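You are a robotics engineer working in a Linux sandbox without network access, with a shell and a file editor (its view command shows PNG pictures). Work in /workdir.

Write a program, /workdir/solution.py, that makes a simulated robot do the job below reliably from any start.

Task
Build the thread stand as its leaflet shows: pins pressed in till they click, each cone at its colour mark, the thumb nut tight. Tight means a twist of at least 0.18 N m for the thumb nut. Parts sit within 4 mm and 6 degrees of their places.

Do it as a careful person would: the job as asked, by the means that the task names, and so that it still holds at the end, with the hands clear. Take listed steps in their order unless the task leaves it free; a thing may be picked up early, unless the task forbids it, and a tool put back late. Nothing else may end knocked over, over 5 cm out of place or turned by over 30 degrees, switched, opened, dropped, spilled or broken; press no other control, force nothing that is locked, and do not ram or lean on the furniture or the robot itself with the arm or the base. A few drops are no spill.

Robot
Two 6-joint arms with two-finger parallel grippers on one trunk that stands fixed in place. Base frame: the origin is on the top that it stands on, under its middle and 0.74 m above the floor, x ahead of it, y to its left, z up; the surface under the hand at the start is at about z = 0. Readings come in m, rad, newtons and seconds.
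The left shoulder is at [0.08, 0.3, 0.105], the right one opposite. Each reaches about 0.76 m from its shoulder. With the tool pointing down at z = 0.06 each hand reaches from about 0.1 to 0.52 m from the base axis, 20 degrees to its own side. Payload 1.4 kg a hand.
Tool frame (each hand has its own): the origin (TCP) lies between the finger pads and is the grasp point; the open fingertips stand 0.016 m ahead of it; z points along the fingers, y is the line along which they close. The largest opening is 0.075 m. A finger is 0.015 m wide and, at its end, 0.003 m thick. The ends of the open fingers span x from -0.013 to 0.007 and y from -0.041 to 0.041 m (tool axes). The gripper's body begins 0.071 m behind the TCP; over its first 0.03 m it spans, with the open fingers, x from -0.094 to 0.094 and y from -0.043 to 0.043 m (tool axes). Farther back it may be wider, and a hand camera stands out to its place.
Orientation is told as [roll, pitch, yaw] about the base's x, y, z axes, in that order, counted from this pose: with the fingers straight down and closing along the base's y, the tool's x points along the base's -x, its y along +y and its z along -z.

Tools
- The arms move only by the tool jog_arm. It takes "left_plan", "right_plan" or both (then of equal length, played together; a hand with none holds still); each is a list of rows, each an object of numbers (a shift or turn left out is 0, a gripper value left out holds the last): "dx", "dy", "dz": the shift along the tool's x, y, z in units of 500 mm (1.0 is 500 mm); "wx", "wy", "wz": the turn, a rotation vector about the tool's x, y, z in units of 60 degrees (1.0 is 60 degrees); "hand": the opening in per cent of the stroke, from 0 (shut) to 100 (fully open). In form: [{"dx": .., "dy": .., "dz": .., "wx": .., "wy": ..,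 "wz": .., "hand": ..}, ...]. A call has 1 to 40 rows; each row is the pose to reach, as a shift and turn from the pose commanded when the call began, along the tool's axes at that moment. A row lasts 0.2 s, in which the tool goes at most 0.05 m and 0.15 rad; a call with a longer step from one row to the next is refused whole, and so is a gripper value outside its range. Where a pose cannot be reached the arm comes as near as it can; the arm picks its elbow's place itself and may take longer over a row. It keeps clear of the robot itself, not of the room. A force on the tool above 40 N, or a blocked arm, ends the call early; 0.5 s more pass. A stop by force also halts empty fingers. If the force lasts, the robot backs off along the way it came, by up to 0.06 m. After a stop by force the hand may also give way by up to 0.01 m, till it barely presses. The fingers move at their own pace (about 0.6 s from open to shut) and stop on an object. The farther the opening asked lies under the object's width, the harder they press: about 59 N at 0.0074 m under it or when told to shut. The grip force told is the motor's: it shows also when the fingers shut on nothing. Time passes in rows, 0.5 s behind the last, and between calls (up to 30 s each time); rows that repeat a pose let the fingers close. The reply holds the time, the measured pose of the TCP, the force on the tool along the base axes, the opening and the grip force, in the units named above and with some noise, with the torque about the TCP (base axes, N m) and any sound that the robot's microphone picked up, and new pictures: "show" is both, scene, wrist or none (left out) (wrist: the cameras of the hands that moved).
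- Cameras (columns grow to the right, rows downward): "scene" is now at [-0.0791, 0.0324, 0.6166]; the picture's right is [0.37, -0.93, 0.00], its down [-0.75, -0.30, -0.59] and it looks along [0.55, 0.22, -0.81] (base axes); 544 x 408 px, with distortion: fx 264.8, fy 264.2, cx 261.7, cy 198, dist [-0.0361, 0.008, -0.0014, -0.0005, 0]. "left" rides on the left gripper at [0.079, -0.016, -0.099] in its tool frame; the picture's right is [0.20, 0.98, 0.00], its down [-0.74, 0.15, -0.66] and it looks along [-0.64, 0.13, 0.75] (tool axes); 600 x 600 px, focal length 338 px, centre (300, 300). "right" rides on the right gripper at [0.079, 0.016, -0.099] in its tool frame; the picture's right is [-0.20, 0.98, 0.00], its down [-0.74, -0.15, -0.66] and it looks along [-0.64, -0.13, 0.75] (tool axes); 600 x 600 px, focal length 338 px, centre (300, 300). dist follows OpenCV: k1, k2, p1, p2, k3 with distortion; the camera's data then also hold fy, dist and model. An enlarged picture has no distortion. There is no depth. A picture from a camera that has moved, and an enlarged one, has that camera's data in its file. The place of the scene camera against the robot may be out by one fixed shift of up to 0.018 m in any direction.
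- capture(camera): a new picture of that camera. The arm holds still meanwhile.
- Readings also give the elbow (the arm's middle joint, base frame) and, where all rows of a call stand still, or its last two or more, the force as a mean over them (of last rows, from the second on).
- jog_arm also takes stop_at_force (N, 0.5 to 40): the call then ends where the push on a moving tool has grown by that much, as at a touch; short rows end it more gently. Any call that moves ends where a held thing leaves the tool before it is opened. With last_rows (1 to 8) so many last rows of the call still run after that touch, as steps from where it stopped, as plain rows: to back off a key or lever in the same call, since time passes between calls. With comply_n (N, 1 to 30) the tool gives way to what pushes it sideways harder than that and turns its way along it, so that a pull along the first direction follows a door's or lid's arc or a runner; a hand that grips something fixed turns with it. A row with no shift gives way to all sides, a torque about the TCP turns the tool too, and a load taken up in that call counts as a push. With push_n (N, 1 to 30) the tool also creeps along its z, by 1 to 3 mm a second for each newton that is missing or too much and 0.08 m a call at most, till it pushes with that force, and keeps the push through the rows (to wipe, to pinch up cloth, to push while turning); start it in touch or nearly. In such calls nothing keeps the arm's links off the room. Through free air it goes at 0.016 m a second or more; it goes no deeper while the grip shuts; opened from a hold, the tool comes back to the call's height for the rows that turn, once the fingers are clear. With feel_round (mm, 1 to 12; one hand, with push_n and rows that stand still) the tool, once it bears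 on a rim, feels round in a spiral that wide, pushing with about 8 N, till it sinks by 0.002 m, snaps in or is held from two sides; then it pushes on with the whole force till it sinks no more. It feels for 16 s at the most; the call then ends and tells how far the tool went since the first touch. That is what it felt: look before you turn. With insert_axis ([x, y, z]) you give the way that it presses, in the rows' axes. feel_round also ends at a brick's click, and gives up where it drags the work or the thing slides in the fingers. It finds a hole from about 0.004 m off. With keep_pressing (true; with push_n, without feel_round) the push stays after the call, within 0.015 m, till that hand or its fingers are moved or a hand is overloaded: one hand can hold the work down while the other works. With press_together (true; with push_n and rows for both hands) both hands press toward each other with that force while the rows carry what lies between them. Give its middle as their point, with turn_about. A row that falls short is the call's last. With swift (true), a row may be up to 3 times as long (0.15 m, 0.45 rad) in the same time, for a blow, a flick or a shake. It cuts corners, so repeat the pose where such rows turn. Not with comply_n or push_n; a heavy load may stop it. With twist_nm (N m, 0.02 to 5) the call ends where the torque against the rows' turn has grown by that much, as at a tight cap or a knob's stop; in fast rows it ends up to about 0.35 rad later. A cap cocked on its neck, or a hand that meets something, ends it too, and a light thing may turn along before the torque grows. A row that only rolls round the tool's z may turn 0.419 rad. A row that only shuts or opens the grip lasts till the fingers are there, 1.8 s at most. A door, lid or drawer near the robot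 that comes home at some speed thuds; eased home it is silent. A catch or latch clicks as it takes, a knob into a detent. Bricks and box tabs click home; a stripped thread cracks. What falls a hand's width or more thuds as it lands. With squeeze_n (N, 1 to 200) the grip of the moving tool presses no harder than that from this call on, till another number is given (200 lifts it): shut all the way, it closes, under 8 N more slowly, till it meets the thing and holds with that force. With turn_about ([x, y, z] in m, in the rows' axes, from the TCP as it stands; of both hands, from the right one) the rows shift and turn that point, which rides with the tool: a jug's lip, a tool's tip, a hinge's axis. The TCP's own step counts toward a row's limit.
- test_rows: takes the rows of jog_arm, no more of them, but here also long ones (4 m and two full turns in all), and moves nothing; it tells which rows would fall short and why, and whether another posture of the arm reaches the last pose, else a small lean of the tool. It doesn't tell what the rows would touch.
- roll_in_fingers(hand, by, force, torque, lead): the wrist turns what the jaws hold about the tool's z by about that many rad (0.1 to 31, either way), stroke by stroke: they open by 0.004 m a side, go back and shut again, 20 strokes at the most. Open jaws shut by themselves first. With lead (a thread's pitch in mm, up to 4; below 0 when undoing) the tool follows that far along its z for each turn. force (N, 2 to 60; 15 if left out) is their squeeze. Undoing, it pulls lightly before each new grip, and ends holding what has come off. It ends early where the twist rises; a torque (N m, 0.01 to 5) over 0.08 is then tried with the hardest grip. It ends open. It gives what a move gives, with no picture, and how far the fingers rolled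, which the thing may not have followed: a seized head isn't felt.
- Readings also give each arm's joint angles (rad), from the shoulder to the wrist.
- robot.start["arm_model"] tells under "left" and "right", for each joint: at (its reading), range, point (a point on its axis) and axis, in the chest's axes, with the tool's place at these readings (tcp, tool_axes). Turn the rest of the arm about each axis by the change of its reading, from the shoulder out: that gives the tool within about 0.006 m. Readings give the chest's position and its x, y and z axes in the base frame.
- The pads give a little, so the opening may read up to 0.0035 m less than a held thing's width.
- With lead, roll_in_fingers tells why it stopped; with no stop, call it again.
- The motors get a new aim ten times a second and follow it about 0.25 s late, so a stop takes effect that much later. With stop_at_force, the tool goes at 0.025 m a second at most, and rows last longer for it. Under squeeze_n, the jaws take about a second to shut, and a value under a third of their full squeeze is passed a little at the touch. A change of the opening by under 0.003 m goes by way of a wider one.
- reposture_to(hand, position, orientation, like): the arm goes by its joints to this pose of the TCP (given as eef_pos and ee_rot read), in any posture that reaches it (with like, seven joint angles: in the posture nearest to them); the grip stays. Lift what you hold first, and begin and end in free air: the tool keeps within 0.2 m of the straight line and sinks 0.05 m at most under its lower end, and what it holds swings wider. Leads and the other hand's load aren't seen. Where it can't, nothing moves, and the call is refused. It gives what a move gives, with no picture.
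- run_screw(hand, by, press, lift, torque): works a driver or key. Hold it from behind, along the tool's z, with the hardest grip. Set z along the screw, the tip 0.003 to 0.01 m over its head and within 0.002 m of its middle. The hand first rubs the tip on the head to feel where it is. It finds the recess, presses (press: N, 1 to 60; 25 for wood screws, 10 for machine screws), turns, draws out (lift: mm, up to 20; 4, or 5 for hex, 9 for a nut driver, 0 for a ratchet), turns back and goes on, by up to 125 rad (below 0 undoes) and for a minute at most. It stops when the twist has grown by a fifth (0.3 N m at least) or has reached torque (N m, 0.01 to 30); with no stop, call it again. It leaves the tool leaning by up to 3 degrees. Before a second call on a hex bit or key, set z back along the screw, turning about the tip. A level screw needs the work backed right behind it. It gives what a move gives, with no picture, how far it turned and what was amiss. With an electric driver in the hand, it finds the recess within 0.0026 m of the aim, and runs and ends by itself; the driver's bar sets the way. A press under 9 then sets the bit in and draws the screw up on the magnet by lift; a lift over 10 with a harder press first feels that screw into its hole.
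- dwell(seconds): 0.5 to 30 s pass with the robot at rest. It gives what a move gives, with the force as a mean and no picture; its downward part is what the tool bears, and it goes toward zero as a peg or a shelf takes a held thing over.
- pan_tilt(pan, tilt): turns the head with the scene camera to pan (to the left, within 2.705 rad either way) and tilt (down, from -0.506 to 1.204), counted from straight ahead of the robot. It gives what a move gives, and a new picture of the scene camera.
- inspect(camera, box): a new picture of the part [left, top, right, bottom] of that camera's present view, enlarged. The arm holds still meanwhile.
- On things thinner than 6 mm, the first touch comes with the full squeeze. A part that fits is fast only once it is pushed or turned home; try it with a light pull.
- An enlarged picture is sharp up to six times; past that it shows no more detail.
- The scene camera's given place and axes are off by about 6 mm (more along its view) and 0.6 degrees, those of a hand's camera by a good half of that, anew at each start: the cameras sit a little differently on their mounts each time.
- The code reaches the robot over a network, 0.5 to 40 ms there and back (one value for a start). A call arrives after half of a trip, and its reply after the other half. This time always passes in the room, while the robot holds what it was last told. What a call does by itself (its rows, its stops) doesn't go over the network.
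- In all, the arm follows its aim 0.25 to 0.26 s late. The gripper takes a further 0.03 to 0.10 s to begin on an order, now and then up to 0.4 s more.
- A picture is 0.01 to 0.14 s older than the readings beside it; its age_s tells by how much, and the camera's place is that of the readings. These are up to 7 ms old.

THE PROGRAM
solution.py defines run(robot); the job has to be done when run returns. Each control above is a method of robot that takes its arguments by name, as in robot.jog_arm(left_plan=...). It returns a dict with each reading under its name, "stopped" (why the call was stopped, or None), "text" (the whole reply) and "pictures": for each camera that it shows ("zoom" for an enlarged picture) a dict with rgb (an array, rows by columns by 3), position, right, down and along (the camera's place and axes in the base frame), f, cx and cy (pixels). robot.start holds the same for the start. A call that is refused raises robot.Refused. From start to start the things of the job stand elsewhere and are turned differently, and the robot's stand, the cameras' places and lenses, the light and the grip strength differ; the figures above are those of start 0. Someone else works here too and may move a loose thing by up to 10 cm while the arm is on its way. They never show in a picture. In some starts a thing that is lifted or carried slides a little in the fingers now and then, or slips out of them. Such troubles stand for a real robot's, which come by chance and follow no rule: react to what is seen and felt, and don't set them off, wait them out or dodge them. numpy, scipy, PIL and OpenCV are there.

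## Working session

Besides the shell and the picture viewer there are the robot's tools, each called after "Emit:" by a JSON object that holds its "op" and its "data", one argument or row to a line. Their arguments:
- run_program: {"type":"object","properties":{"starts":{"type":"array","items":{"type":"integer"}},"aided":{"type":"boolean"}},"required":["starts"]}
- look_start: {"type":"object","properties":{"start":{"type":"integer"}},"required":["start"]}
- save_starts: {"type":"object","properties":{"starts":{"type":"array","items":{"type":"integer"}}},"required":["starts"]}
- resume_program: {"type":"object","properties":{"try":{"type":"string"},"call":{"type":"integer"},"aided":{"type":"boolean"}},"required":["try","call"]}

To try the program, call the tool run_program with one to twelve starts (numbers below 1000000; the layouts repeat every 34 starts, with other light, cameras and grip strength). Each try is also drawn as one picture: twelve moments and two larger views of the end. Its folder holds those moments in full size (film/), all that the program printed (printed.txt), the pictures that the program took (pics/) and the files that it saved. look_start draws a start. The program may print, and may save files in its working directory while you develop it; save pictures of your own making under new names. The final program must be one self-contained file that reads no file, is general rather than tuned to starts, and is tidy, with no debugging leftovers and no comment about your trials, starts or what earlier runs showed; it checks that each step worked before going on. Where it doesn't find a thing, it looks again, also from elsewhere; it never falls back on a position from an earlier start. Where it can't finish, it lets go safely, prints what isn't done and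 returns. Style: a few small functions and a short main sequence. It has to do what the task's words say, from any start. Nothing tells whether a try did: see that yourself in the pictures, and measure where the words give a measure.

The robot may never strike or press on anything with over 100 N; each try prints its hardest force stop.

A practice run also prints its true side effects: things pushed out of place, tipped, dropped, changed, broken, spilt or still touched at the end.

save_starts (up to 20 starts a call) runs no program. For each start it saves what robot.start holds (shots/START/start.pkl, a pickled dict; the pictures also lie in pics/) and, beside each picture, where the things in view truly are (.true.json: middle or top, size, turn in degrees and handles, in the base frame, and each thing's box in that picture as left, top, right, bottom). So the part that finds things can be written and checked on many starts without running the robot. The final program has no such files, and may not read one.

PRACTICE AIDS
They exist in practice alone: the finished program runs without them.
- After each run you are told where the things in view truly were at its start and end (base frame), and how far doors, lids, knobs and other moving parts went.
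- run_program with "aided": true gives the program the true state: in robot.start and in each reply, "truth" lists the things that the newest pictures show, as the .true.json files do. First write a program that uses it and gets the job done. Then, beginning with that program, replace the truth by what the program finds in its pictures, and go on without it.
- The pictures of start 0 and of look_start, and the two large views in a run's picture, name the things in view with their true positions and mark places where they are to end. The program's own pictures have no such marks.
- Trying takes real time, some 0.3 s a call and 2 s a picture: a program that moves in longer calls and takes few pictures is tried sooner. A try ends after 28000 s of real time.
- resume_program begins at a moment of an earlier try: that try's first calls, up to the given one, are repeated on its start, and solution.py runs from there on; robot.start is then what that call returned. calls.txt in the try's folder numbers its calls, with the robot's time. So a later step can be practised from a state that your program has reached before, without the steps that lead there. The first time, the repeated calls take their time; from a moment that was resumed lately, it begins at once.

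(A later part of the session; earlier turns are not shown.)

Emit:
{"op": "run_program", "data": {
  "starts": [87,84,58,60,62,63,64,65,66,67,71,72]
}}

```text
start 87: the program ran to its end; ended at 1421 s after 776 calls; force stops 0; side effects: none; picture: runs/027_start87/film.png
truly, at the start (base frame, m): thread stand base middle [0.36, 0.055, 0.018], turned -90.0 degrees; cone dish middle [0.155, 0.325, 0.007], turned -8.0 degrees; cone holder middle [0.468, -0.013, 0.02], turned -147.0 degrees; yellow thread cone middle [0.485, 0.374, 0.067], turned 108.0 degrees; cone dish middle [0.369, 0.274, 0.019], turned -17.0 degrees; cone holder middle [0.167, -0.202, 0.02], turned 102.0 degrees; green thread cone middle [0.286, 0.498, 0.067], turned 160.0 degrees; cone dish middle [0.21, 0.124, 0.007], turned -38.0 degrees; cone holder middle [0.242, -0.061, 0.02], turned -50.0 degrees; red thread cone middle [0.458, 0.468, 0.067], turned 90.0 degrees; cone dish middle [0.368, 0.539, 0.007], turned 5.0 degrees; cone holder middle [0.487, -0.261, 0.036], turned -153.0 degrees; blue thread cone middle [0.468, 0.258, 0.067], turned -95.0 degrees; steel mast middle [0.48, -0.355, 0.117], turned -90.0 degrees; thread guide bar middle [0.37, -0.168, 0.028], turned 0.0 degrees; spool pin middle [0.405, -0.22, 0.052], turned 90.0 degrees
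truly, at the end (base frame, m): thread stand base middle [0.36, 0.055, 0.018], turned -90.0 degrees; cone dish middle [0.368, 0.186, 0.026], turned 63.0 degrees; yellow thread cone middle [0.369, 0.186, 0.078], turned 67.0 degrees; cone dish middle [0.368, 0.004, 0.026], turned -46.0 degrees; green thread cone middle [0.368, 0.109, 0.078], turned 101.0 degrees; cone dish middle [0.368, -0.075, 0.026], turned -68.0 degrees; cone holder middle [0.368, 0.186, 0.043], turned -27.0 degrees; red thread cone middle [0.367, 0.003, 0.078], turned 35.0 degrees; cone dish middle [0.368, 0.107, 0.026], turned -169.0 degrees; cone holder middle [0.367, -0.075, 0.043], turned -165.0 degrees; blue thread cone middle [0.367, -0.075, 0.078], turned -150.0 degrees; steel mast middle [0.368, 0.055, 0.12], turned -89.0 degrees; thread guide bar middle [0.368, 0.054, 0.216], turned 91.0 degrees; spool pin middle [0.368, 0.108, 0.055], turned 150.0 degrees; spool pin middle [0.368, 0.186, 0.055], turned 150.0 degrees; spool pin middle [0.367, 0.003, 0.055], turned 135.0 degrees
Trouble with the dish: found no way to bring the dish.
Trouble with the dish: found no way to bring the dish.
Trouble with the holder: the holder is not where it was.
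The thread stand is built.
clock 1421

start 84: the program ran to its end; ended at 1718 s after 963 calls; force stops 0; side effects: none; picture: runs/027_start84/film.png
truly, at the start (base frame, m): thread stand base middle [0.337, 0.046, 0.018], turned -83.0 degrees; cone dish middle [0.114, 0.456, 0.007], turned 117.0 degrees; cone holder middle [0.459, -0.02, 0.02], turned -145.0 degrees; yellow thread cone middle [0.467, 0.369, 0.067], turned 68.0 degrees; cone dish middle [0.204, 0.113, 0.007], turned 103.0 degrees; cone holder middle [0.299, -0.331, 0.036], turned -175.0 degrees; green thread cone middle [0.412, 0.539, 0.055], turned 38.0 degrees; cone dish middle [0.236, 0.374, 0.017], turned -146.0 degrees; red thread cone middle [0.491, 0.464, 0.067], turned -180.0 degrees; cone dish middle [0.28, 0.583, 0.007], turned 144.0 degrees; cone holder middle [0.172, -0.195, 0.015], turned 60.0 degrees; blue thread cone middle [0.476, 0.289, 0.067], turned 32.0 degrees; steel mast middle [0.48, -0.355, 0.117], turned -90.0 degrees; thread guide bar middle [0.37, -0.168, 0.028], turned 0.0 degrees; spool pin middle [0.405, -0.22, 0.052], turned 90.0 degrees; spool pin middle [0.405, -0.27, 0.052], turned 90.0 degrees
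truly, at the end (base frame, m): thread stand base middle [0.337, 0.046, 0.018], turned -83.0 degrees; cone dish middle [0.338, 0.099, 0.026], turned -10.0 degrees; yellow thread cone middle [0.328, 0.177, 0.078], turned 51.0 degrees; cone dish middle [0.361, -0.082, 0.026], turned 79.0 degrees; cone holder middle [0.337, 0.099, 0.043], turned -104.0 degrees; green thread cone middle [0.336, 0.099, 0.078], turned -56.0 degrees; cone dish middle [0.329, 0.176, 0.026], turned -39.0 degrees; cone holder middle [0.351, -0.005, 0.043], turned -54.0 degrees; red thread cone middle [0.35, -0.005, 0.078], turned 110.0 degrees; cone dish middle [0.351, -0.004, 0.026], turned 46.0 degrees; cone holder middle [0.361, -0.082, 0.043], turned -118.0 degrees; blue thread cone middle [0.36, -0.082, 0.078], turned -18.0 degrees; steel mast middle [0.345, 0.047, 0.12], turned -80.0 degrees; thread guide bar middle [0.345, 0.047, 0.216], turned -84.0 degrees; spool pin middle [0.351, -0.005, 0.055], turned 110.0 degrees; spool pin middle [0.337, 0.098, 0.055], turned 157.0 degrees
Trouble with the mast: the mast doesn't go down.
The thread stand is built.
clock 1718

start 58: the program ran to its end; ended at 1572 s after 884 calls; force stops 0; side effects: none; picture: runs/027_start58/film.png
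truly, at the start (base frame, m): thread stand base middle [0.347, 0.263, 0.018], turned -91.0 degrees; cone dish middle [0.136, 0.69, 0.007], turned -64.0 degrees; cone holder middle [0.26, -0.243, 0.02], turned 65.0 degrees; yellow thread cone middle [0.439, 0.598, 0.067], turned 82.0 degrees; cone dish middle [0.069, 0.51, 0.007], turned 68.0 degrees; cone holder middle [0.171, -0.044, 0.02], turned -30.0 degrees; green thread cone middle [0.284, 0.676, 0.067], turned -157.0 degrees; cone dish middle [0.21, 0.292, 0.007], turned -68.0 degrees; cone holder middle [0.234, -0.143, 0.036], turned -126.0 degrees; red thread cone middle [0.456, 0.693, 0.067], turned -148.0 degrees; cone dish middle [0.347, 0.491, 0.019], turned 32.0 degrees; cone holder middle [0.33, -0.043, 0.036], turned 32.0 degrees; blue thread cone middle [0.485, 0.507, 0.067], turned -93.0 degrees; steel mast middle [0.48, -0.155, 0.117], turned -90.0 degrees; thread guide bar middle [0.37, 0.032, 0.028], turned 0.0 degrees; spool pin middle [0.405, -0.02, 0.052], turned 90.0 degrees
truly, at the end (base frame, m): thread stand base middle [0.347, 0.263, 0.018], turned -91.0 degrees; cone dish middle [0.354, 0.212, 0.026], turned -110.0 degrees; yellow thread cone middle [0.356, 0.394, 0.078], turned 65.0 degrees; cone dish middle [0.356, 0.393, 0.026], turned -53.0 degrees; green thread cone middle [0.354, 0.316, 0.078], turned 167.0 degrees; cone dish middle [0.355, 0.316, 0.026], turned 12.0 degrees; red thread cone middle [0.354, 0.212, 0.078], turned 148.0 degrees; cone dish middle [0.353, 0.133, 0.026], turned 2.0 degrees; blue thread cone middle [0.353, 0.134, 0.078], turned -158.0 degrees; steel mast middle [0.355, 0.263, 0.12], turned -88.0 degrees; thread guide bar middle [0.355, 0.263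, 0.216], turned -92.0 degrees; thumb nut middle [0.355, 0.263, 0.227], turned -138.0 degrees; folded yellow t-shirt middle [0.595, -0.07, 0.651], turned -89.0 degrees; folded blue t-shirt middle [0.605, -0.066, 0.63], turned -91.0 degrees; dress form foot middle [0.67, 0.255, 0.637], turned -90.0 degrees
Trouble with the dish: the dish is not where it was.
Trouble with the green cone: stopped in row 9 (left hand): the held thing left the tool.
The thread stand is built.
clock 1572

start 60: the program ran to its end; ended at 1649 s after 864 calls; force stops 0; side effects: none; picture: runs/027_start60/film.png
truly, at the start (base frame, m): thread stand base middle [0.401, 0.156, 0.018], turned 104.0 degrees; cone dish middle [0.096, 0.569, 0.007], turned -9.0 degrees; cone holder middle [0.179, -0.012, 0.02], turned 180.0 degrees; yellow thread cone middle [0.456, 0.463, 0.067], turned 173.0 degrees; cone dish middle [0.248, 0.485, 0.019], turned -170.0 degrees; cone holder middle [0.485, -0.157, 0.036], turned -146.0 degrees; cone dish middle [0.148, 0.411, 0.007], turned 121.0 degrees; cone holder middle [0.18, -0.141, 0.015], turned 96.0 degrees; red thread cone middle [0.425, 0.687, 0.028], turned -179.0 degrees; cone dish middle [0.236, 0.287, 0.007], turned 157.0 degrees; cone holder middle [0.413, -0.319, 0.026], turned -162.0 degrees; blue thread cone middle [0.452, 0.376, 0.067], turned 178.0 degrees; steel mast middle [0.48, -0.255, 0.117], turned -90.0 degrees; thread guide bar middle [0.37, -0.068, 0.028], turned 0.0 degrees; spool pin middle [0.405, -0.12, 0.052], turned 90.0 degrees; spool pin middle [0.405, -0.17, 0.052], turned 90.0 degrees
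truly, at the end (base frame, m): thread stand base middle [0.401, 0.156, 0.018], turned 104.0 degrees; cone dish middle [0.405, 0.104, 0.026], turned -163.0 degrees; cone holder middle [0.361, 0.28, 0.043], turned -125.0 degrees; yellow thread cone middle [0.424, 0.027, 0.078], turned 129.0 degrees; cone dish middle [0.38, 0.204, 0.026], turned 114.0 degrees; cone holder middle [0.38, 0.204, 0.043], turned -70.0 degrees; green thread cone middle [0.405, 0.104, 0.078], turned 73.0 degrees; cone dish middle [0.361, 0.28, 0.026], turned -119.0 degrees; cone holder middle [0.405, 0.104, 0.043], turned -87.0 degrees; red thread cone middle [0.379, 0.204, 0.078], turned 44.0 degrees; cone dish middle [0.425, 0.028, 0.026], turned 101.0 degrees; blue thread cone middle [0.36, 0.28, 0.078], turned 162.0 degrees; steel mast middle [0.393, 0.154, 0.12], turned -73.0 degrees; thread guide bar middle [0.393, 0.154, 0.216], turned -79.0 degrees; spool pin middle [0.361, 0.28, 0.055], turned 134.0 degrees; spool pin middle [0.38, 0.204, 0.055], turned 134.0 degrees
Trouble with the holder: found no way to bring the holder.
The thread stand is built.
clock 1649

start 62: the program ran to its end; ended at 1477 s after 809 calls; force stops 0; side effects: none; picture: runs/027_start62/film.png
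truly, at the start (base frame, m): thread stand base middle [0.291, 0.065, 0.018], turned 166.0 degrees; cone dish middle [0.145, 0.516, 0.007], turned 68.0 degrees; cone holder middle [0.458, -0.358, 0.02], turned 153.0 degrees; yellow thread cone middle [0.479, 0.467, 0.067], turned -120.0 degrees; cone dish middle [0.442, 0.226, 0.007], turned 124.0 degrees; cone holder middle [0.309, -0.361, 0.02], turned -86.0 degrees; cone dish middle [0.204, 0.233, 0.007], turned 79.0 degrees; cone holder middle [0.175, -0.236, 0.02], turned -79.0 degrees; red thread cone middle [0.416, 0.644, 0.055], turned -101.0 degrees; cone dish middle [0.295, 0.316, 0.007], turned 33.0 degrees; cone holder middle [0.491, -0.143, 0.036], turned 94.0 degrees; blue thread cone middle [0.458, 0.392, 0.067], turned 90.0 degrees; steel mast middle [0.48, -0.255, 0.117], turned -90.0 degrees; thread guide bar middle [0.37, -0.068, 0.028], turned 0.0 degrees; spool pin middle [0.405, -0.12, 0.052], turned 90.0 degrees; spool pin middle [0.405, -0.17, 0.052], turned 90.0 degrees
truly, at the end (base frame, m): thread stand base middle [0.291, 0.065, 0.018], turned 166.0 degrees; cone dish middle [0.239, 0.07, 0.026], turned -50.0 degrees; cone holder middle [0.415, 0.027, 0.043], turned -140.0 degrees; yellow thread cone middle [0.414, 0.027, 0.078], turned 140.0 degrees; cone dish middle [0.415, 0.027, 0.026], turned 98.0 degrees; cone holder middle [0.339, 0.045, 0.043], turned -23.0 degrees; green thread cone middle [0.338, 0.046, 0.078], turned -86.0 degrees; cone dish middle [0.163, 0.089, 0.026], turned 37.0 degrees; cone holder middle [0.162, 0.088, 0.043], turned 38.0 degrees; red thread cone middle [0.238, 0.07, 0.078], turned 163.0 degrees; cone dish middle [0.339, 0.045, 0.026], turned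 -55.0 degrees; cone holder middle [0.238, 0.07, 0.043], turned 113.0 degrees; blue thread cone middle [0.162, 0.089, 0.078], turned 0.0 degrees; steel mast middle [0.289, 0.057, 0.12], turned -12.0 degrees; thread guide bar middle [0.289, 0.057, 0.216], turned -16.0 degrees; spool pin middle [0.339, 0.045, 0.055], turned 106.0 degrees
Trouble with the nut: stopped in row 13 (right hand): the held thing left the tool.
The thread stand is built.
clock 1477

start 63: the program ran to its end; ended at 1613 s after 866 calls; force stops 0; side effects: none; picture: runs/027_start63/film.png
truly, at the start (base frame, m): thread stand base middle [0.321, 0.188, 0.018], turned -1.0 degrees; cone dish middle [0.125, 0.471, 0.007], turned -154.0 degrees; cone holder middle [0.279, -0.053, 0.036], turned -74.0 degrees; yellow thread cone middle [0.483, 0.603, 0.067], turned -168.0 degrees; cone dish middle [0.156, 0.614, 0.007], turned 61.0 degrees; cone holder middle [0.244, -0.142, 0.036], turned 38.0 degrees; green thread cone middle [0.334, 0.784, 0.022], turned 12.0 degrees; cone dish middle [0.355, 0.431, 0.013], turned -21.0 degrees; cone holder middle [0.37, -0.223, 0.02], turned 144.0 degrees; cone dish middle [0.366, 0.304, 0.007], turned -92.0 degrees; cone holder middle [0.324, -0.134, 0.036], turned -27.0 degrees; blue thread cone middle [0.47, 0.427, 0.055], turned -164.0 degrees; steel mast middle [0.48, -0.155, 0.117], turned -90.0 degrees; thread guide bar middle [0.37, 0.032, 0.028], turned 0.0 degrees; spool pin middle [0.405, -0.02, 0.052], turned 90.0 degrees; spool pin middle [0.405, -0.07, 0.052], turned 90.0 degrees
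truly, at the end (base frame, m): thread stand base middle [0.321, 0.188, 0.018], turned -1.0 degrees; cone dish middle [0.191, 0.199, 0.026], turned 129.0 degrees; yellow thread cone middle [0.191, 0.198, 0.078], turned 165.0 degrees; cone dish middle [0.374, 0.195, 0.026], turned -31.0 degrees; green thread cone middle [0.268, 0.198, 0.078], turned -68.0 degrees; cone dish middle [0.451, 0.194, 0.026], turned -117.0 degrees; red thread cone middle [0.372, 0.195, 0.078], turned 43.0 degrees; cone dish middle [0.269, 0.198, 0.026], turned -108.0 degrees; blue thread cone middle [0.451, 0.194, 0.078], turned 168.0 degrees; steel mast middle [0.322, 0.196, 0.12], turned 0.0 degrees; thread guide bar middle [0.321, 0.196, 0.216], turned -3.0 degrees; thumb nut middle [0.322, 0.196, 0.227], turned -50.0 degrees; folded yellow t-shirt middle [0.595, -0.07, 0.651], turned -89.0 degrees; folded blue t-shirt middle [0.605, -0.066, 0.63], turned -91.0 degrees; dress form foot middle [0.67, 0.255, 0.637], turned -90.0 degrees
Trouble with the nut: the fingers missed the nut.
The thread stand is built.
clock 1614

start 64: the program ran to its end; ended at 1391 s after 762 calls; force stops 0; side effects: none; picture: runs/027_start64/film.png
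truly, at the start (base frame, m): thread stand base middle [0.25, 0.048, 0.018], turned 65.0 degrees; cone dish middle [0.134, 0.441, 0.007], turned 141.0 degrees; cone holder middle [0.244, -0.286, 0.036], turned -37.0 degrees; yellow thread cone middle [0.489, 0.355, 0.067], turned 27.0 degrees; cone dish middle [0.162, 0.559, 0.007], turned -169.0 degrees; cone holder middle [0.319, -0.425, 0.02], turned 68.0 degrees; cone dish middle [0.471, 0.167, 0.007], turned -13.0 degrees; cone holder middle [0.229, -0.359, 0.036], turned -113.0 degrees; red thread cone middle [0.458, 0.468, 0.067], turned 90.0 degrees; cone dish middle [0.368, 0.35, 0.019], turned -40.0 degrees; cone holder middle [0.279, -0.214, 0.036], turned 103.0 degrees; blue thread cone middle [0.468, 0.258, 0.067], turned 53.0 degrees; steel mast middle [0.48, -0.355, 0.117], turned -90.0 degrees; thread guide bar middle [0.37, -0.168, 0.028], turned 0.0 degrees; spool pin middle [0.405, -0.22, 0.052], turned 90.0 degrees; spool pin middle [0.405, -0.27, 0.052], turned 90.0 degrees
truly, at the end (base frame, m): thread stand base middle [0.25, 0.048, 0.018], turned 65.0 degrees; cone dish middle [0.298, 0.169, 0.026], turned 116.0 degrees; cone holder middle [0.265, 0.098, 0.043], turned 33.0 degrees; yellow thread cone middle [0.187, -0.066, 0.078], turned -52.0 degrees; cone dish middle [0.221, 0.005, 0.026], turned -22.0 degrees; cone holder middle [0.187, -0.066, 0.043], turned 152.0 degrees; green thread cone middle [0.22, 0.004, 0.078], turned -111.0 degrees; cone dish middle [0.265, 0.098, 0.026], turned -172.0 degrees; cone holder middle [0.22, 0.004, 0.043], turned -37.0 degrees; red thread cone middle [0.264, 0.099, 0.078], turned 3.0 degrees; cone dish middle [0.188, -0.067, 0.026], turned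 -50.0 degrees; cone holder middle [0.298, 0.169, 0.043], turned 169.0 degrees; blue thread cone middle [0.297, 0.169, 0.078], turned 28.0 degrees; steel mast middle [0.243, 0.051, 0.12], turned 66.0 degrees; thread guide bar middle [0.243, 0.051, 0.216], turned 64.0 degrees; spool pin middle [0.265, 0.098, 0.055], turned 155.0 degrees
The thread stand is built.
clock 1391

start 65: the program ran to its end; ended at 1579 s after 888 calls; force stops 0; side effects: none; picture: runs/027_start65/film.png
truly, at the start (base frame, m): thread stand base middle [0.321, 0.233, 0.018], turned -168.0 degrees; cone dish middle [0.32, 0.381, 0.007], turned 140.0 degrees; cone holder middle [0.461, 0.087, 0.02], turned -64.0 degrees; yellow thread cone middle [0.471, 0.575, 0.067], turned -42.0 degrees; cone dish middle [0.116, 0.473, 0.007], turned -37.0 degrees; cone holder middle [0.17, 0.034, 0.02], turned -47.0 degrees; green thread cone middle [0.423, 0.747, 0.055], turned -80.0 degrees; cone dish middle [0.283, 0.689, 0.019], turned -18.0 degrees; cone holder middle [0.254, -0.253, 0.02], turned 38.0 degrees; red thread cone middle [0.458, 0.668, 0.067], turned 90.0 degrees; cone dish middle [0.368, 0.492, 0.019], turned 90.0 degrees; cone holder middle [0.279, -0.055, 0.036], turned 72.0 degrees; blue thread cone middle [0.458, 0.492, 0.067], turned 90.0 degrees; steel mast middle [0.48, -0.155, 0.117], turned -90.0 degrees; thread guide bar middle [0.37, 0.032, 0.028], turned 0.0 degrees; spool pin middle [0.405, -0.02, 0.052], turned 90.0 degrees
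truly, at the end (base frame, m): thread stand base middle [0.321, 0.233, 0.018], turned -168.0 degrees; cone dish middle [0.45, 0.252, 0.026], turned 111.0 degrees; cone holder middle [0.271, 0.216, 0.043], turned -33.0 degrees; yellow thread cone middle [0.449, 0.253, 0.078], turned -98.0 degrees; cone dish middle [0.195, 0.199, 0.026], turned -116.0 degrees; cone holder middle [0.449, 0.252, 0.043], turned -2.0 degrees; green thread cone middle [0.372, 0.236, 0.078], turned -147.0 degrees; cone dish middle [0.272, 0.215, 0.026], turned -97.0 degrees; cone holder middle [0.194, 0.199, 0.043], turned 47.0 degrees; red thread cone middle [0.272, 0.215, 0.078], turned 59.0 degrees; cone dish middle [0.373, 0.236, 0.026], turned 57.0 degrees; cone holder middle [0.372, 0.237, 0.043], turned 100.0 degrees; blue thread cone middle [0.194, 0.199, 0.078], turned 62.0 degrees; steel mast middle [0.323, 0.225, 0.12], turned 12.0 degrees; thread guide bar middle [0.322, 0.225, 0.216], turned 8.0 degrees; spool pin middle [0.449, 0.252, 0.055], turned 102.0 degrees
The thread stand is built.
clock 1579

start 66: the program ran to its end; ended at 1677 s after 910 calls; force stops 0; side effects: none; picture: runs/027_start66/film.png
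truly, at the start (base frame, m): thread stand base middle [0.36, 0.155, 0.018], turned -90.0 degrees; cone dish middle [0.143, 0.424, 0.007], turned 85.0 degrees; cone holder middle [0.197, 0.138, 0.02], turned -80.0 degrees; yellow thread cone middle [0.475, 0.496, 0.067], turned -9.0 degrees; cone dish middle [0.076, 0.539, 0.007], turned 89.0 degrees; cone holder middle [0.332, -0.25, 0.036], turned -107.0 degrees; green thread cone middle [0.396, 0.541, 0.067], turned 1.0 degrees; cone dish middle [0.368, 0.655, 0.007], turned -156.0 degrees; cone holder middle [0.477, -0.202, 0.036], turned -167.0 degrees; red thread cone middle [0.552, 0.681, 0.022], turned 177.0 degrees; cone dish middle [0.166, 0.336, 0.007], turned 131.0 degrees; cone holder middle [0.296, -0.319, 0.02], turned 161.0 degrees; blue thread cone middle [0.48, 0.281, 0.022], turned 180.0 degrees; steel mast middle [0.48, -0.255, 0.117], turned -90.0 degrees; thread guide bar middle [0.37, -0.068, 0.028], turned 0.0 degrees; spool pin middle [0.405, -0.12, 0.052], turned 90.0 degrees
truly, at the end (base frame, m): thread stand base middle [0.36, 0.155, 0.018], turned -90.0 degrees; cone dish middle [0.367, 0.207, 0.026], turned 51.0 degrees; yellow thread cone middle [0.367, 0.286, 0.078], turned -18.0 degrees; cone dish middle [0.368, 0.104, 0.026], turned -76.0 degrees; green thread cone middle [0.367, 0.208, 0.078], turned -37.0 degrees; cone dish middle [0.368, 0.025, 0.026], turned 161.0 degrees; red thread cone middle [0.368, 0.102, 0.078], turned -172.0 degrees; cone dish middle [0.368, 0.285, 0.026], turned 161.0 degrees; blue thread cone middle [0.368, 0.024, 0.078], turned -123.0 degrees; steel mast middle [0.368, 0.155, 0.12], turned -92.0 degrees; thread guide bar middle [0.368, 0.155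, 0.216], turned 87.0 degrees; thumb nut middle [0.368, 0.155, 0.227], turned 110.0 degrees; folded blue t-shirt middle [0.605, -0.166, 0.63], turned -91.0 degrees; folded yellow t-shirt middle [0.595, -0.17, 0.651], turned -89.0 degrees; dress form foot middle [0.67, 0.155, 0.637], turned -90.0 degrees; folded teal shorts middle [0.585, 0.478, 0.643], turned -89.0 degrees
The thread stand is built.
clock 1677

start 67: the program ran to its end; ended at 1622 s after 894 calls; force stops 0; side effects: none; picture: runs/027_start67/film.png
truly, at the start (base frame, m): thread stand base middle [0.351, -0.139, 0.018], turned -89.0 degrees; cone dish middle [0.226, 0.311, 0.014], turned 45.0 degrees; cone holder middle [0.178, -0.559, 0.02], turned 71.0 degrees; yellow thread cone middle [0.399, 0.18, 0.067], turned -75.0 degrees; cone dish middle [0.105, -0.156, 0.007], turned 88.0 degrees; cone holder middle [0.24, -0.65, 0.02], turned 108.0 degrees; green thread cone middle [0.358, 0.333, 0.055], turned -31.0 degrees; cone dish middle [0.311, 0.167, 0.019], turned 153.0 degrees; cone holder middle [0.319, -0.42, 0.036], turned 125.0 degrees; red thread cone middle [0.464, 0.342, 0.055], turned -132.0 degrees; cone dish middle [0.105, 0.1, 0.007], turned -14.0 degrees; cone holder middle [0.242, -0.285, 0.02], turned 8.0 degrees; blue thread cone middle [0.472, -0.019, 0.022], turned -168.0 degrees; steel mast middle [0.48, -0.555, 0.117], turned -90.0 degrees; thread guide bar middle [0.37, -0.368, 0.028], turned 0.0 degrees; spool pin middle [0.405, -0.42, 0.052], turned 90.0 degrees
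truly, at the end (base frame, m): thread stand base middle [0.351, -0.139, 0.018], turned -89.0 degrees; cone dish middle [0.357, -0.009, 0.026], turned 180.0 degrees; cone holder middle [0.36, -0.191, 0.043], turned 150.0 degrees; yellow thread cone middle [0.358, -0.009, 0.078], turned -103.0 degrees; cone dish middle [0.358, -0.087, 0.026], turned 135.0 degrees; cone holder middle [0.358, -0.087, 0.043], turned -134.0 degrees; green thread cone middle [0.358, -0.088, 0.078], turned -104.0 degrees; cone dish middle [0.362, -0.269, 0.026], turned 109.0 degrees; cone holder middle [0.357, -0.008, 0.043], turned -180.0 degrees; red thread cone middle [0.36, -0.191, 0.078], turned 137.0 degrees; cone dish middle [0.361, -0.191, 0.026], turned 167.0 degrees; cone holder middle [0.361, -0.269, 0.043], turned 39.0 degrees; blue thread cone middle [0.362, -0.269, 0.078], turned -64.0 degrees; steel mast middle [0.36, -0.139, 0.12], turned -89.0 degrees; thread guide bar middle [0.36, -0.139, 0.216], turned 93.0 degrees; spool pin middle [0.357, -0.009, 0.055], turned 152.0 degrees
Trouble with the bar: stopped in row 8 (right hand): the held thing left the tool.
The thread stand is built.
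clock 1622

start 71: the program ran to its end; ended at 1634 s after 908 calls; force stops 0; side effects: none; picture: runs/027_start71/film.png
truly, at the start (base frame, m): thread stand base middle [0.434, 0.138, 0.018], turned -92.0 degrees; cone dish middle [0.229, 0.634, 0.007], turned 5.0 degrees; cone holder middle [0.475, -0.126, 0.036], turned 14.0 degrees; yellow thread cone middle [0.485, 0.484, 0.067], turned -46.0 degrees; cone dish middle [0.384, 0.37, 0.019], turned -102.0 degrees; cone holder middle [0.184, -0.19, 0.02], turned 63.0 degrees; green thread cone middle [0.374, 0.654, 0.055], turned 157.0 degrees; cone dish middle [0.211, 0.197, 0.007], turned 160.0 degrees; cone holder middle [0.301, -0.348, 0.02], turned -26.0 degrees; red thread cone middle [0.452, 0.659, 0.055], turned 165.0 degrees; cone dish middle [0.147, 0.396, 0.007], turned -34.0 degrees; cone holder middle [0.501, -0.196, 0.036], turned -80.0 degrees; blue thread cone middle [0.458, 0.392, 0.067], turned 90.0 degrees; steel mast middle [0.48, -0.255, 0.117], turned -90.0 degrees; thread guide bar middle [0.37, -0.068, 0.028], turned 0.0 degrees; spool pin middle [0.405, -0.12, 0.052], turned 90.0 degrees
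truly, at the end (base frame, m): thread stand base middle [0.434, 0.138, 0.018], turned -92.0 degrees; cone dish middle [0.444, 0.19, 0.026], turned -26.0 degrees; cone holder middle [0.444, 0.19, 0.043], turned 53.0 degrees; yellow thread cone middle [0.446, 0.269, 0.078], turned -78.0 degrees; cone dish middle [0.44, 0.086, 0.026], turned -164.0 degrees; cone holder middle [0.446, 0.268, 0.043], turned 128.0 degrees; green thread cone middle [0.443, 0.192, 0.078], turned 94.0 degrees; cone dish middle [0.437, 0.008, 0.026], turned 128.0 degrees; red thread cone middle [0.439, 0.086, 0.078], turned 116.0 degrees; cone dish middle [0.447, 0.268, 0.026], turned -37.0 degrees; cone holder middle [0.437, 0.008, 0.043], turned -55.0 degrees; blue thread cone middle [0.437, 0.008, 0.078], turned 57.0 degrees; steel mast middle [0.442, 0.138, 0.12], turned -91.0 degrees; thread guide bar middle [0.442, 0.138, 0.216], turned 85.0 degrees; spool pin middle [0.446, 0.268, 0.055], turned 148.0 degrees; spool pin middle [0.443, 0.19, 0.055], turned 133.0 degrees
The thread stand is built.
clock 1634

start 72: the program ran to its end; ended at 1501 s after 817 calls; force stops 0; side effects: none; picture: runs/027_start72/film.png
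truly, at the start (base frame, m): thread stand base middle [0.268, 0.16, 0.018], turned -64.0 degrees; cone dish middle [0.278, 0.568, 0.019], turned 90.0 degrees; cone holder middle [0.331, -0.197, 0.036], turned -130.0 degrees; yellow thread cone middle [0.458, 0.48, 0.067], turned 90.0 degrees; cone dish middle [0.097, 0.514, 0.007], turned 75.0 degrees; cone holder middle [0.471, 0.025, 0.02], turned -154.0 degrees; green thread cone middle [0.387, 0.643, 0.055], turned 155.0 degrees; cone dish middle [0.289, 0.464, 0.019], turned 73.0 degrees; cone holder middle [0.456, -0.35, 0.015], turned -166.0 degrees; red thread cone middle [0.472, 0.583, 0.067], turned 81.0 degrees; cone dish middle [0.163, 0.415, 0.007], turned 47.0 degrees; cone holder middle [0.198, -0.214, 0.02], turned 140.0 degrees; blue thread cone middle [0.424, 0.398, 0.067], turned 104.0 degrees; steel mast middle [0.48, -0.255, 0.117], turned -90.0 degrees; thread guide bar middle [0.37, -0.068, 0.028], turned 0.0 degrees; spool pin middle [0.405, -0.12, 0.052], turned 90.0 degrees
truly, at the end (base frame, m): thread stand base middle [0.268, 0.16, 0.018], turned -64.0 degrees; cone dish middle [0.297, 0.117, 0.026], turned 12.0 degrees; cone holder middle [0.252, 0.21, 0.043], turned -115.0 degrees; yellow thread cone middle [0.218, 0.279, 0.078], turned 83.0 degrees; cone dish middle [0.252, 0.21, 0.026], turned -96.0 degrees; green thread cone middle [0.252, 0.21, 0.078], turned 100.0 degrees; cone dish middle [0.332, 0.047, 0.026], turned -21.0 degrees; cone holder middle [0.332, 0.047, 0.043], turned -136.0 degrees; red thread cone middle [0.296, 0.117, 0.078], turned 35.0 degrees; cone dish middle [0.218, 0.28, 0.026], turned 95.0 degrees; blue thread cone middle [0.332, 0.047, 0.078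], turned 58.0 degrees; steel mast middle [0.275, 0.164, 0.12], turned -63.0 degrees; thread guide bar middle [0.275, 0.164, 0.216], turned -68.0 degrees; spool pin middle [0.218, 0.281, 0.055], turned 86.0 degrees; spool pin middle [0.297, 0.117, 0.055], turned 145.0 degrees; spool pin middle [0.332, 0.047, 0.055], turned 146.0 degrees
The thread stand is built.
clock 1501
```

```bash
cd /workdir && ls && ls runs | tail -15 && cat sm.sh && cat mk.sh && wc -l src/*.py
```

```text
a.py
a.txt
b.py
b.txt
b1.py
b2.py
b3.py
bak
c.py
c1.py
c2.py
c3.py
c4.py
c5.py
d.py
d2.py
dev
e.py
ed.py
f1.py
f2.py
finger.pkl
fits.pkl
g.py
g1.py
g2.py
g3.py
g4.py
lay.py
lg.sh
lib.py
log.txt
m.png
m1.txt
m2.png
m2.txt
mk.sh
mock.py
mont.py
old
ov
p1.py
pics
r1.py
runs
s1.py
s2.py
s3.py
shots
slid.py
sm.sh
snap.py
solution.py
src
start0
t1.py
tw.py
v0.py
w1.py
w2.py
wall.py
why.py
025_start61
026_start36
026_start53
027_start58
027_start60
027_start62
027_start63
027_start64
027_start65
027_start66
027_start67
027_start71
027_start72
027_start84
027_start87
#!/bin/bash
# short summary of a run
for r in "$@"; do echo "== $r"; awk '/ aim$/{n++} /SEATED/{sub(/TRUE.*tilt/,"t"); sub(/est-true.*/,""); sub(/SEATED/,"S"); print $0, "x" n; n=0} /PRINT [A-Z]| ! heard [^s]| ! stopped stopped|put_down|by_hand| ! .*reach|TIGHT/{print}' runs/$r/log.txt | sed 's/  */ /g; s/PRINT Trouble with the//; s/; the commanded.*//' | cut -c1-130; done
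#!/bin/bash
cd /workdir; cat src/[0-9][0-9]_*.py "$@" > solution.py; python3 -c "import ast;ast.parse(open('solution.py').read())"; wc -l solution.py
   217 src/10_geometry.py
    67 src/20_solids.py
   194 src/25_parts.py
   141 src/30_belief.py
   174 src/35_vision.py
   175 src/40_world.py
   251 src/45_arm.py
    94 src/50_grips.py
   337 src/55_finding.py
   239 src/60_handling.py
   247 src/70_fitting.py
   168 src/80_main.py
    49 src/exp0.py
    18 src/kin0.py
    28 src/kin1.py
  2399 total
```

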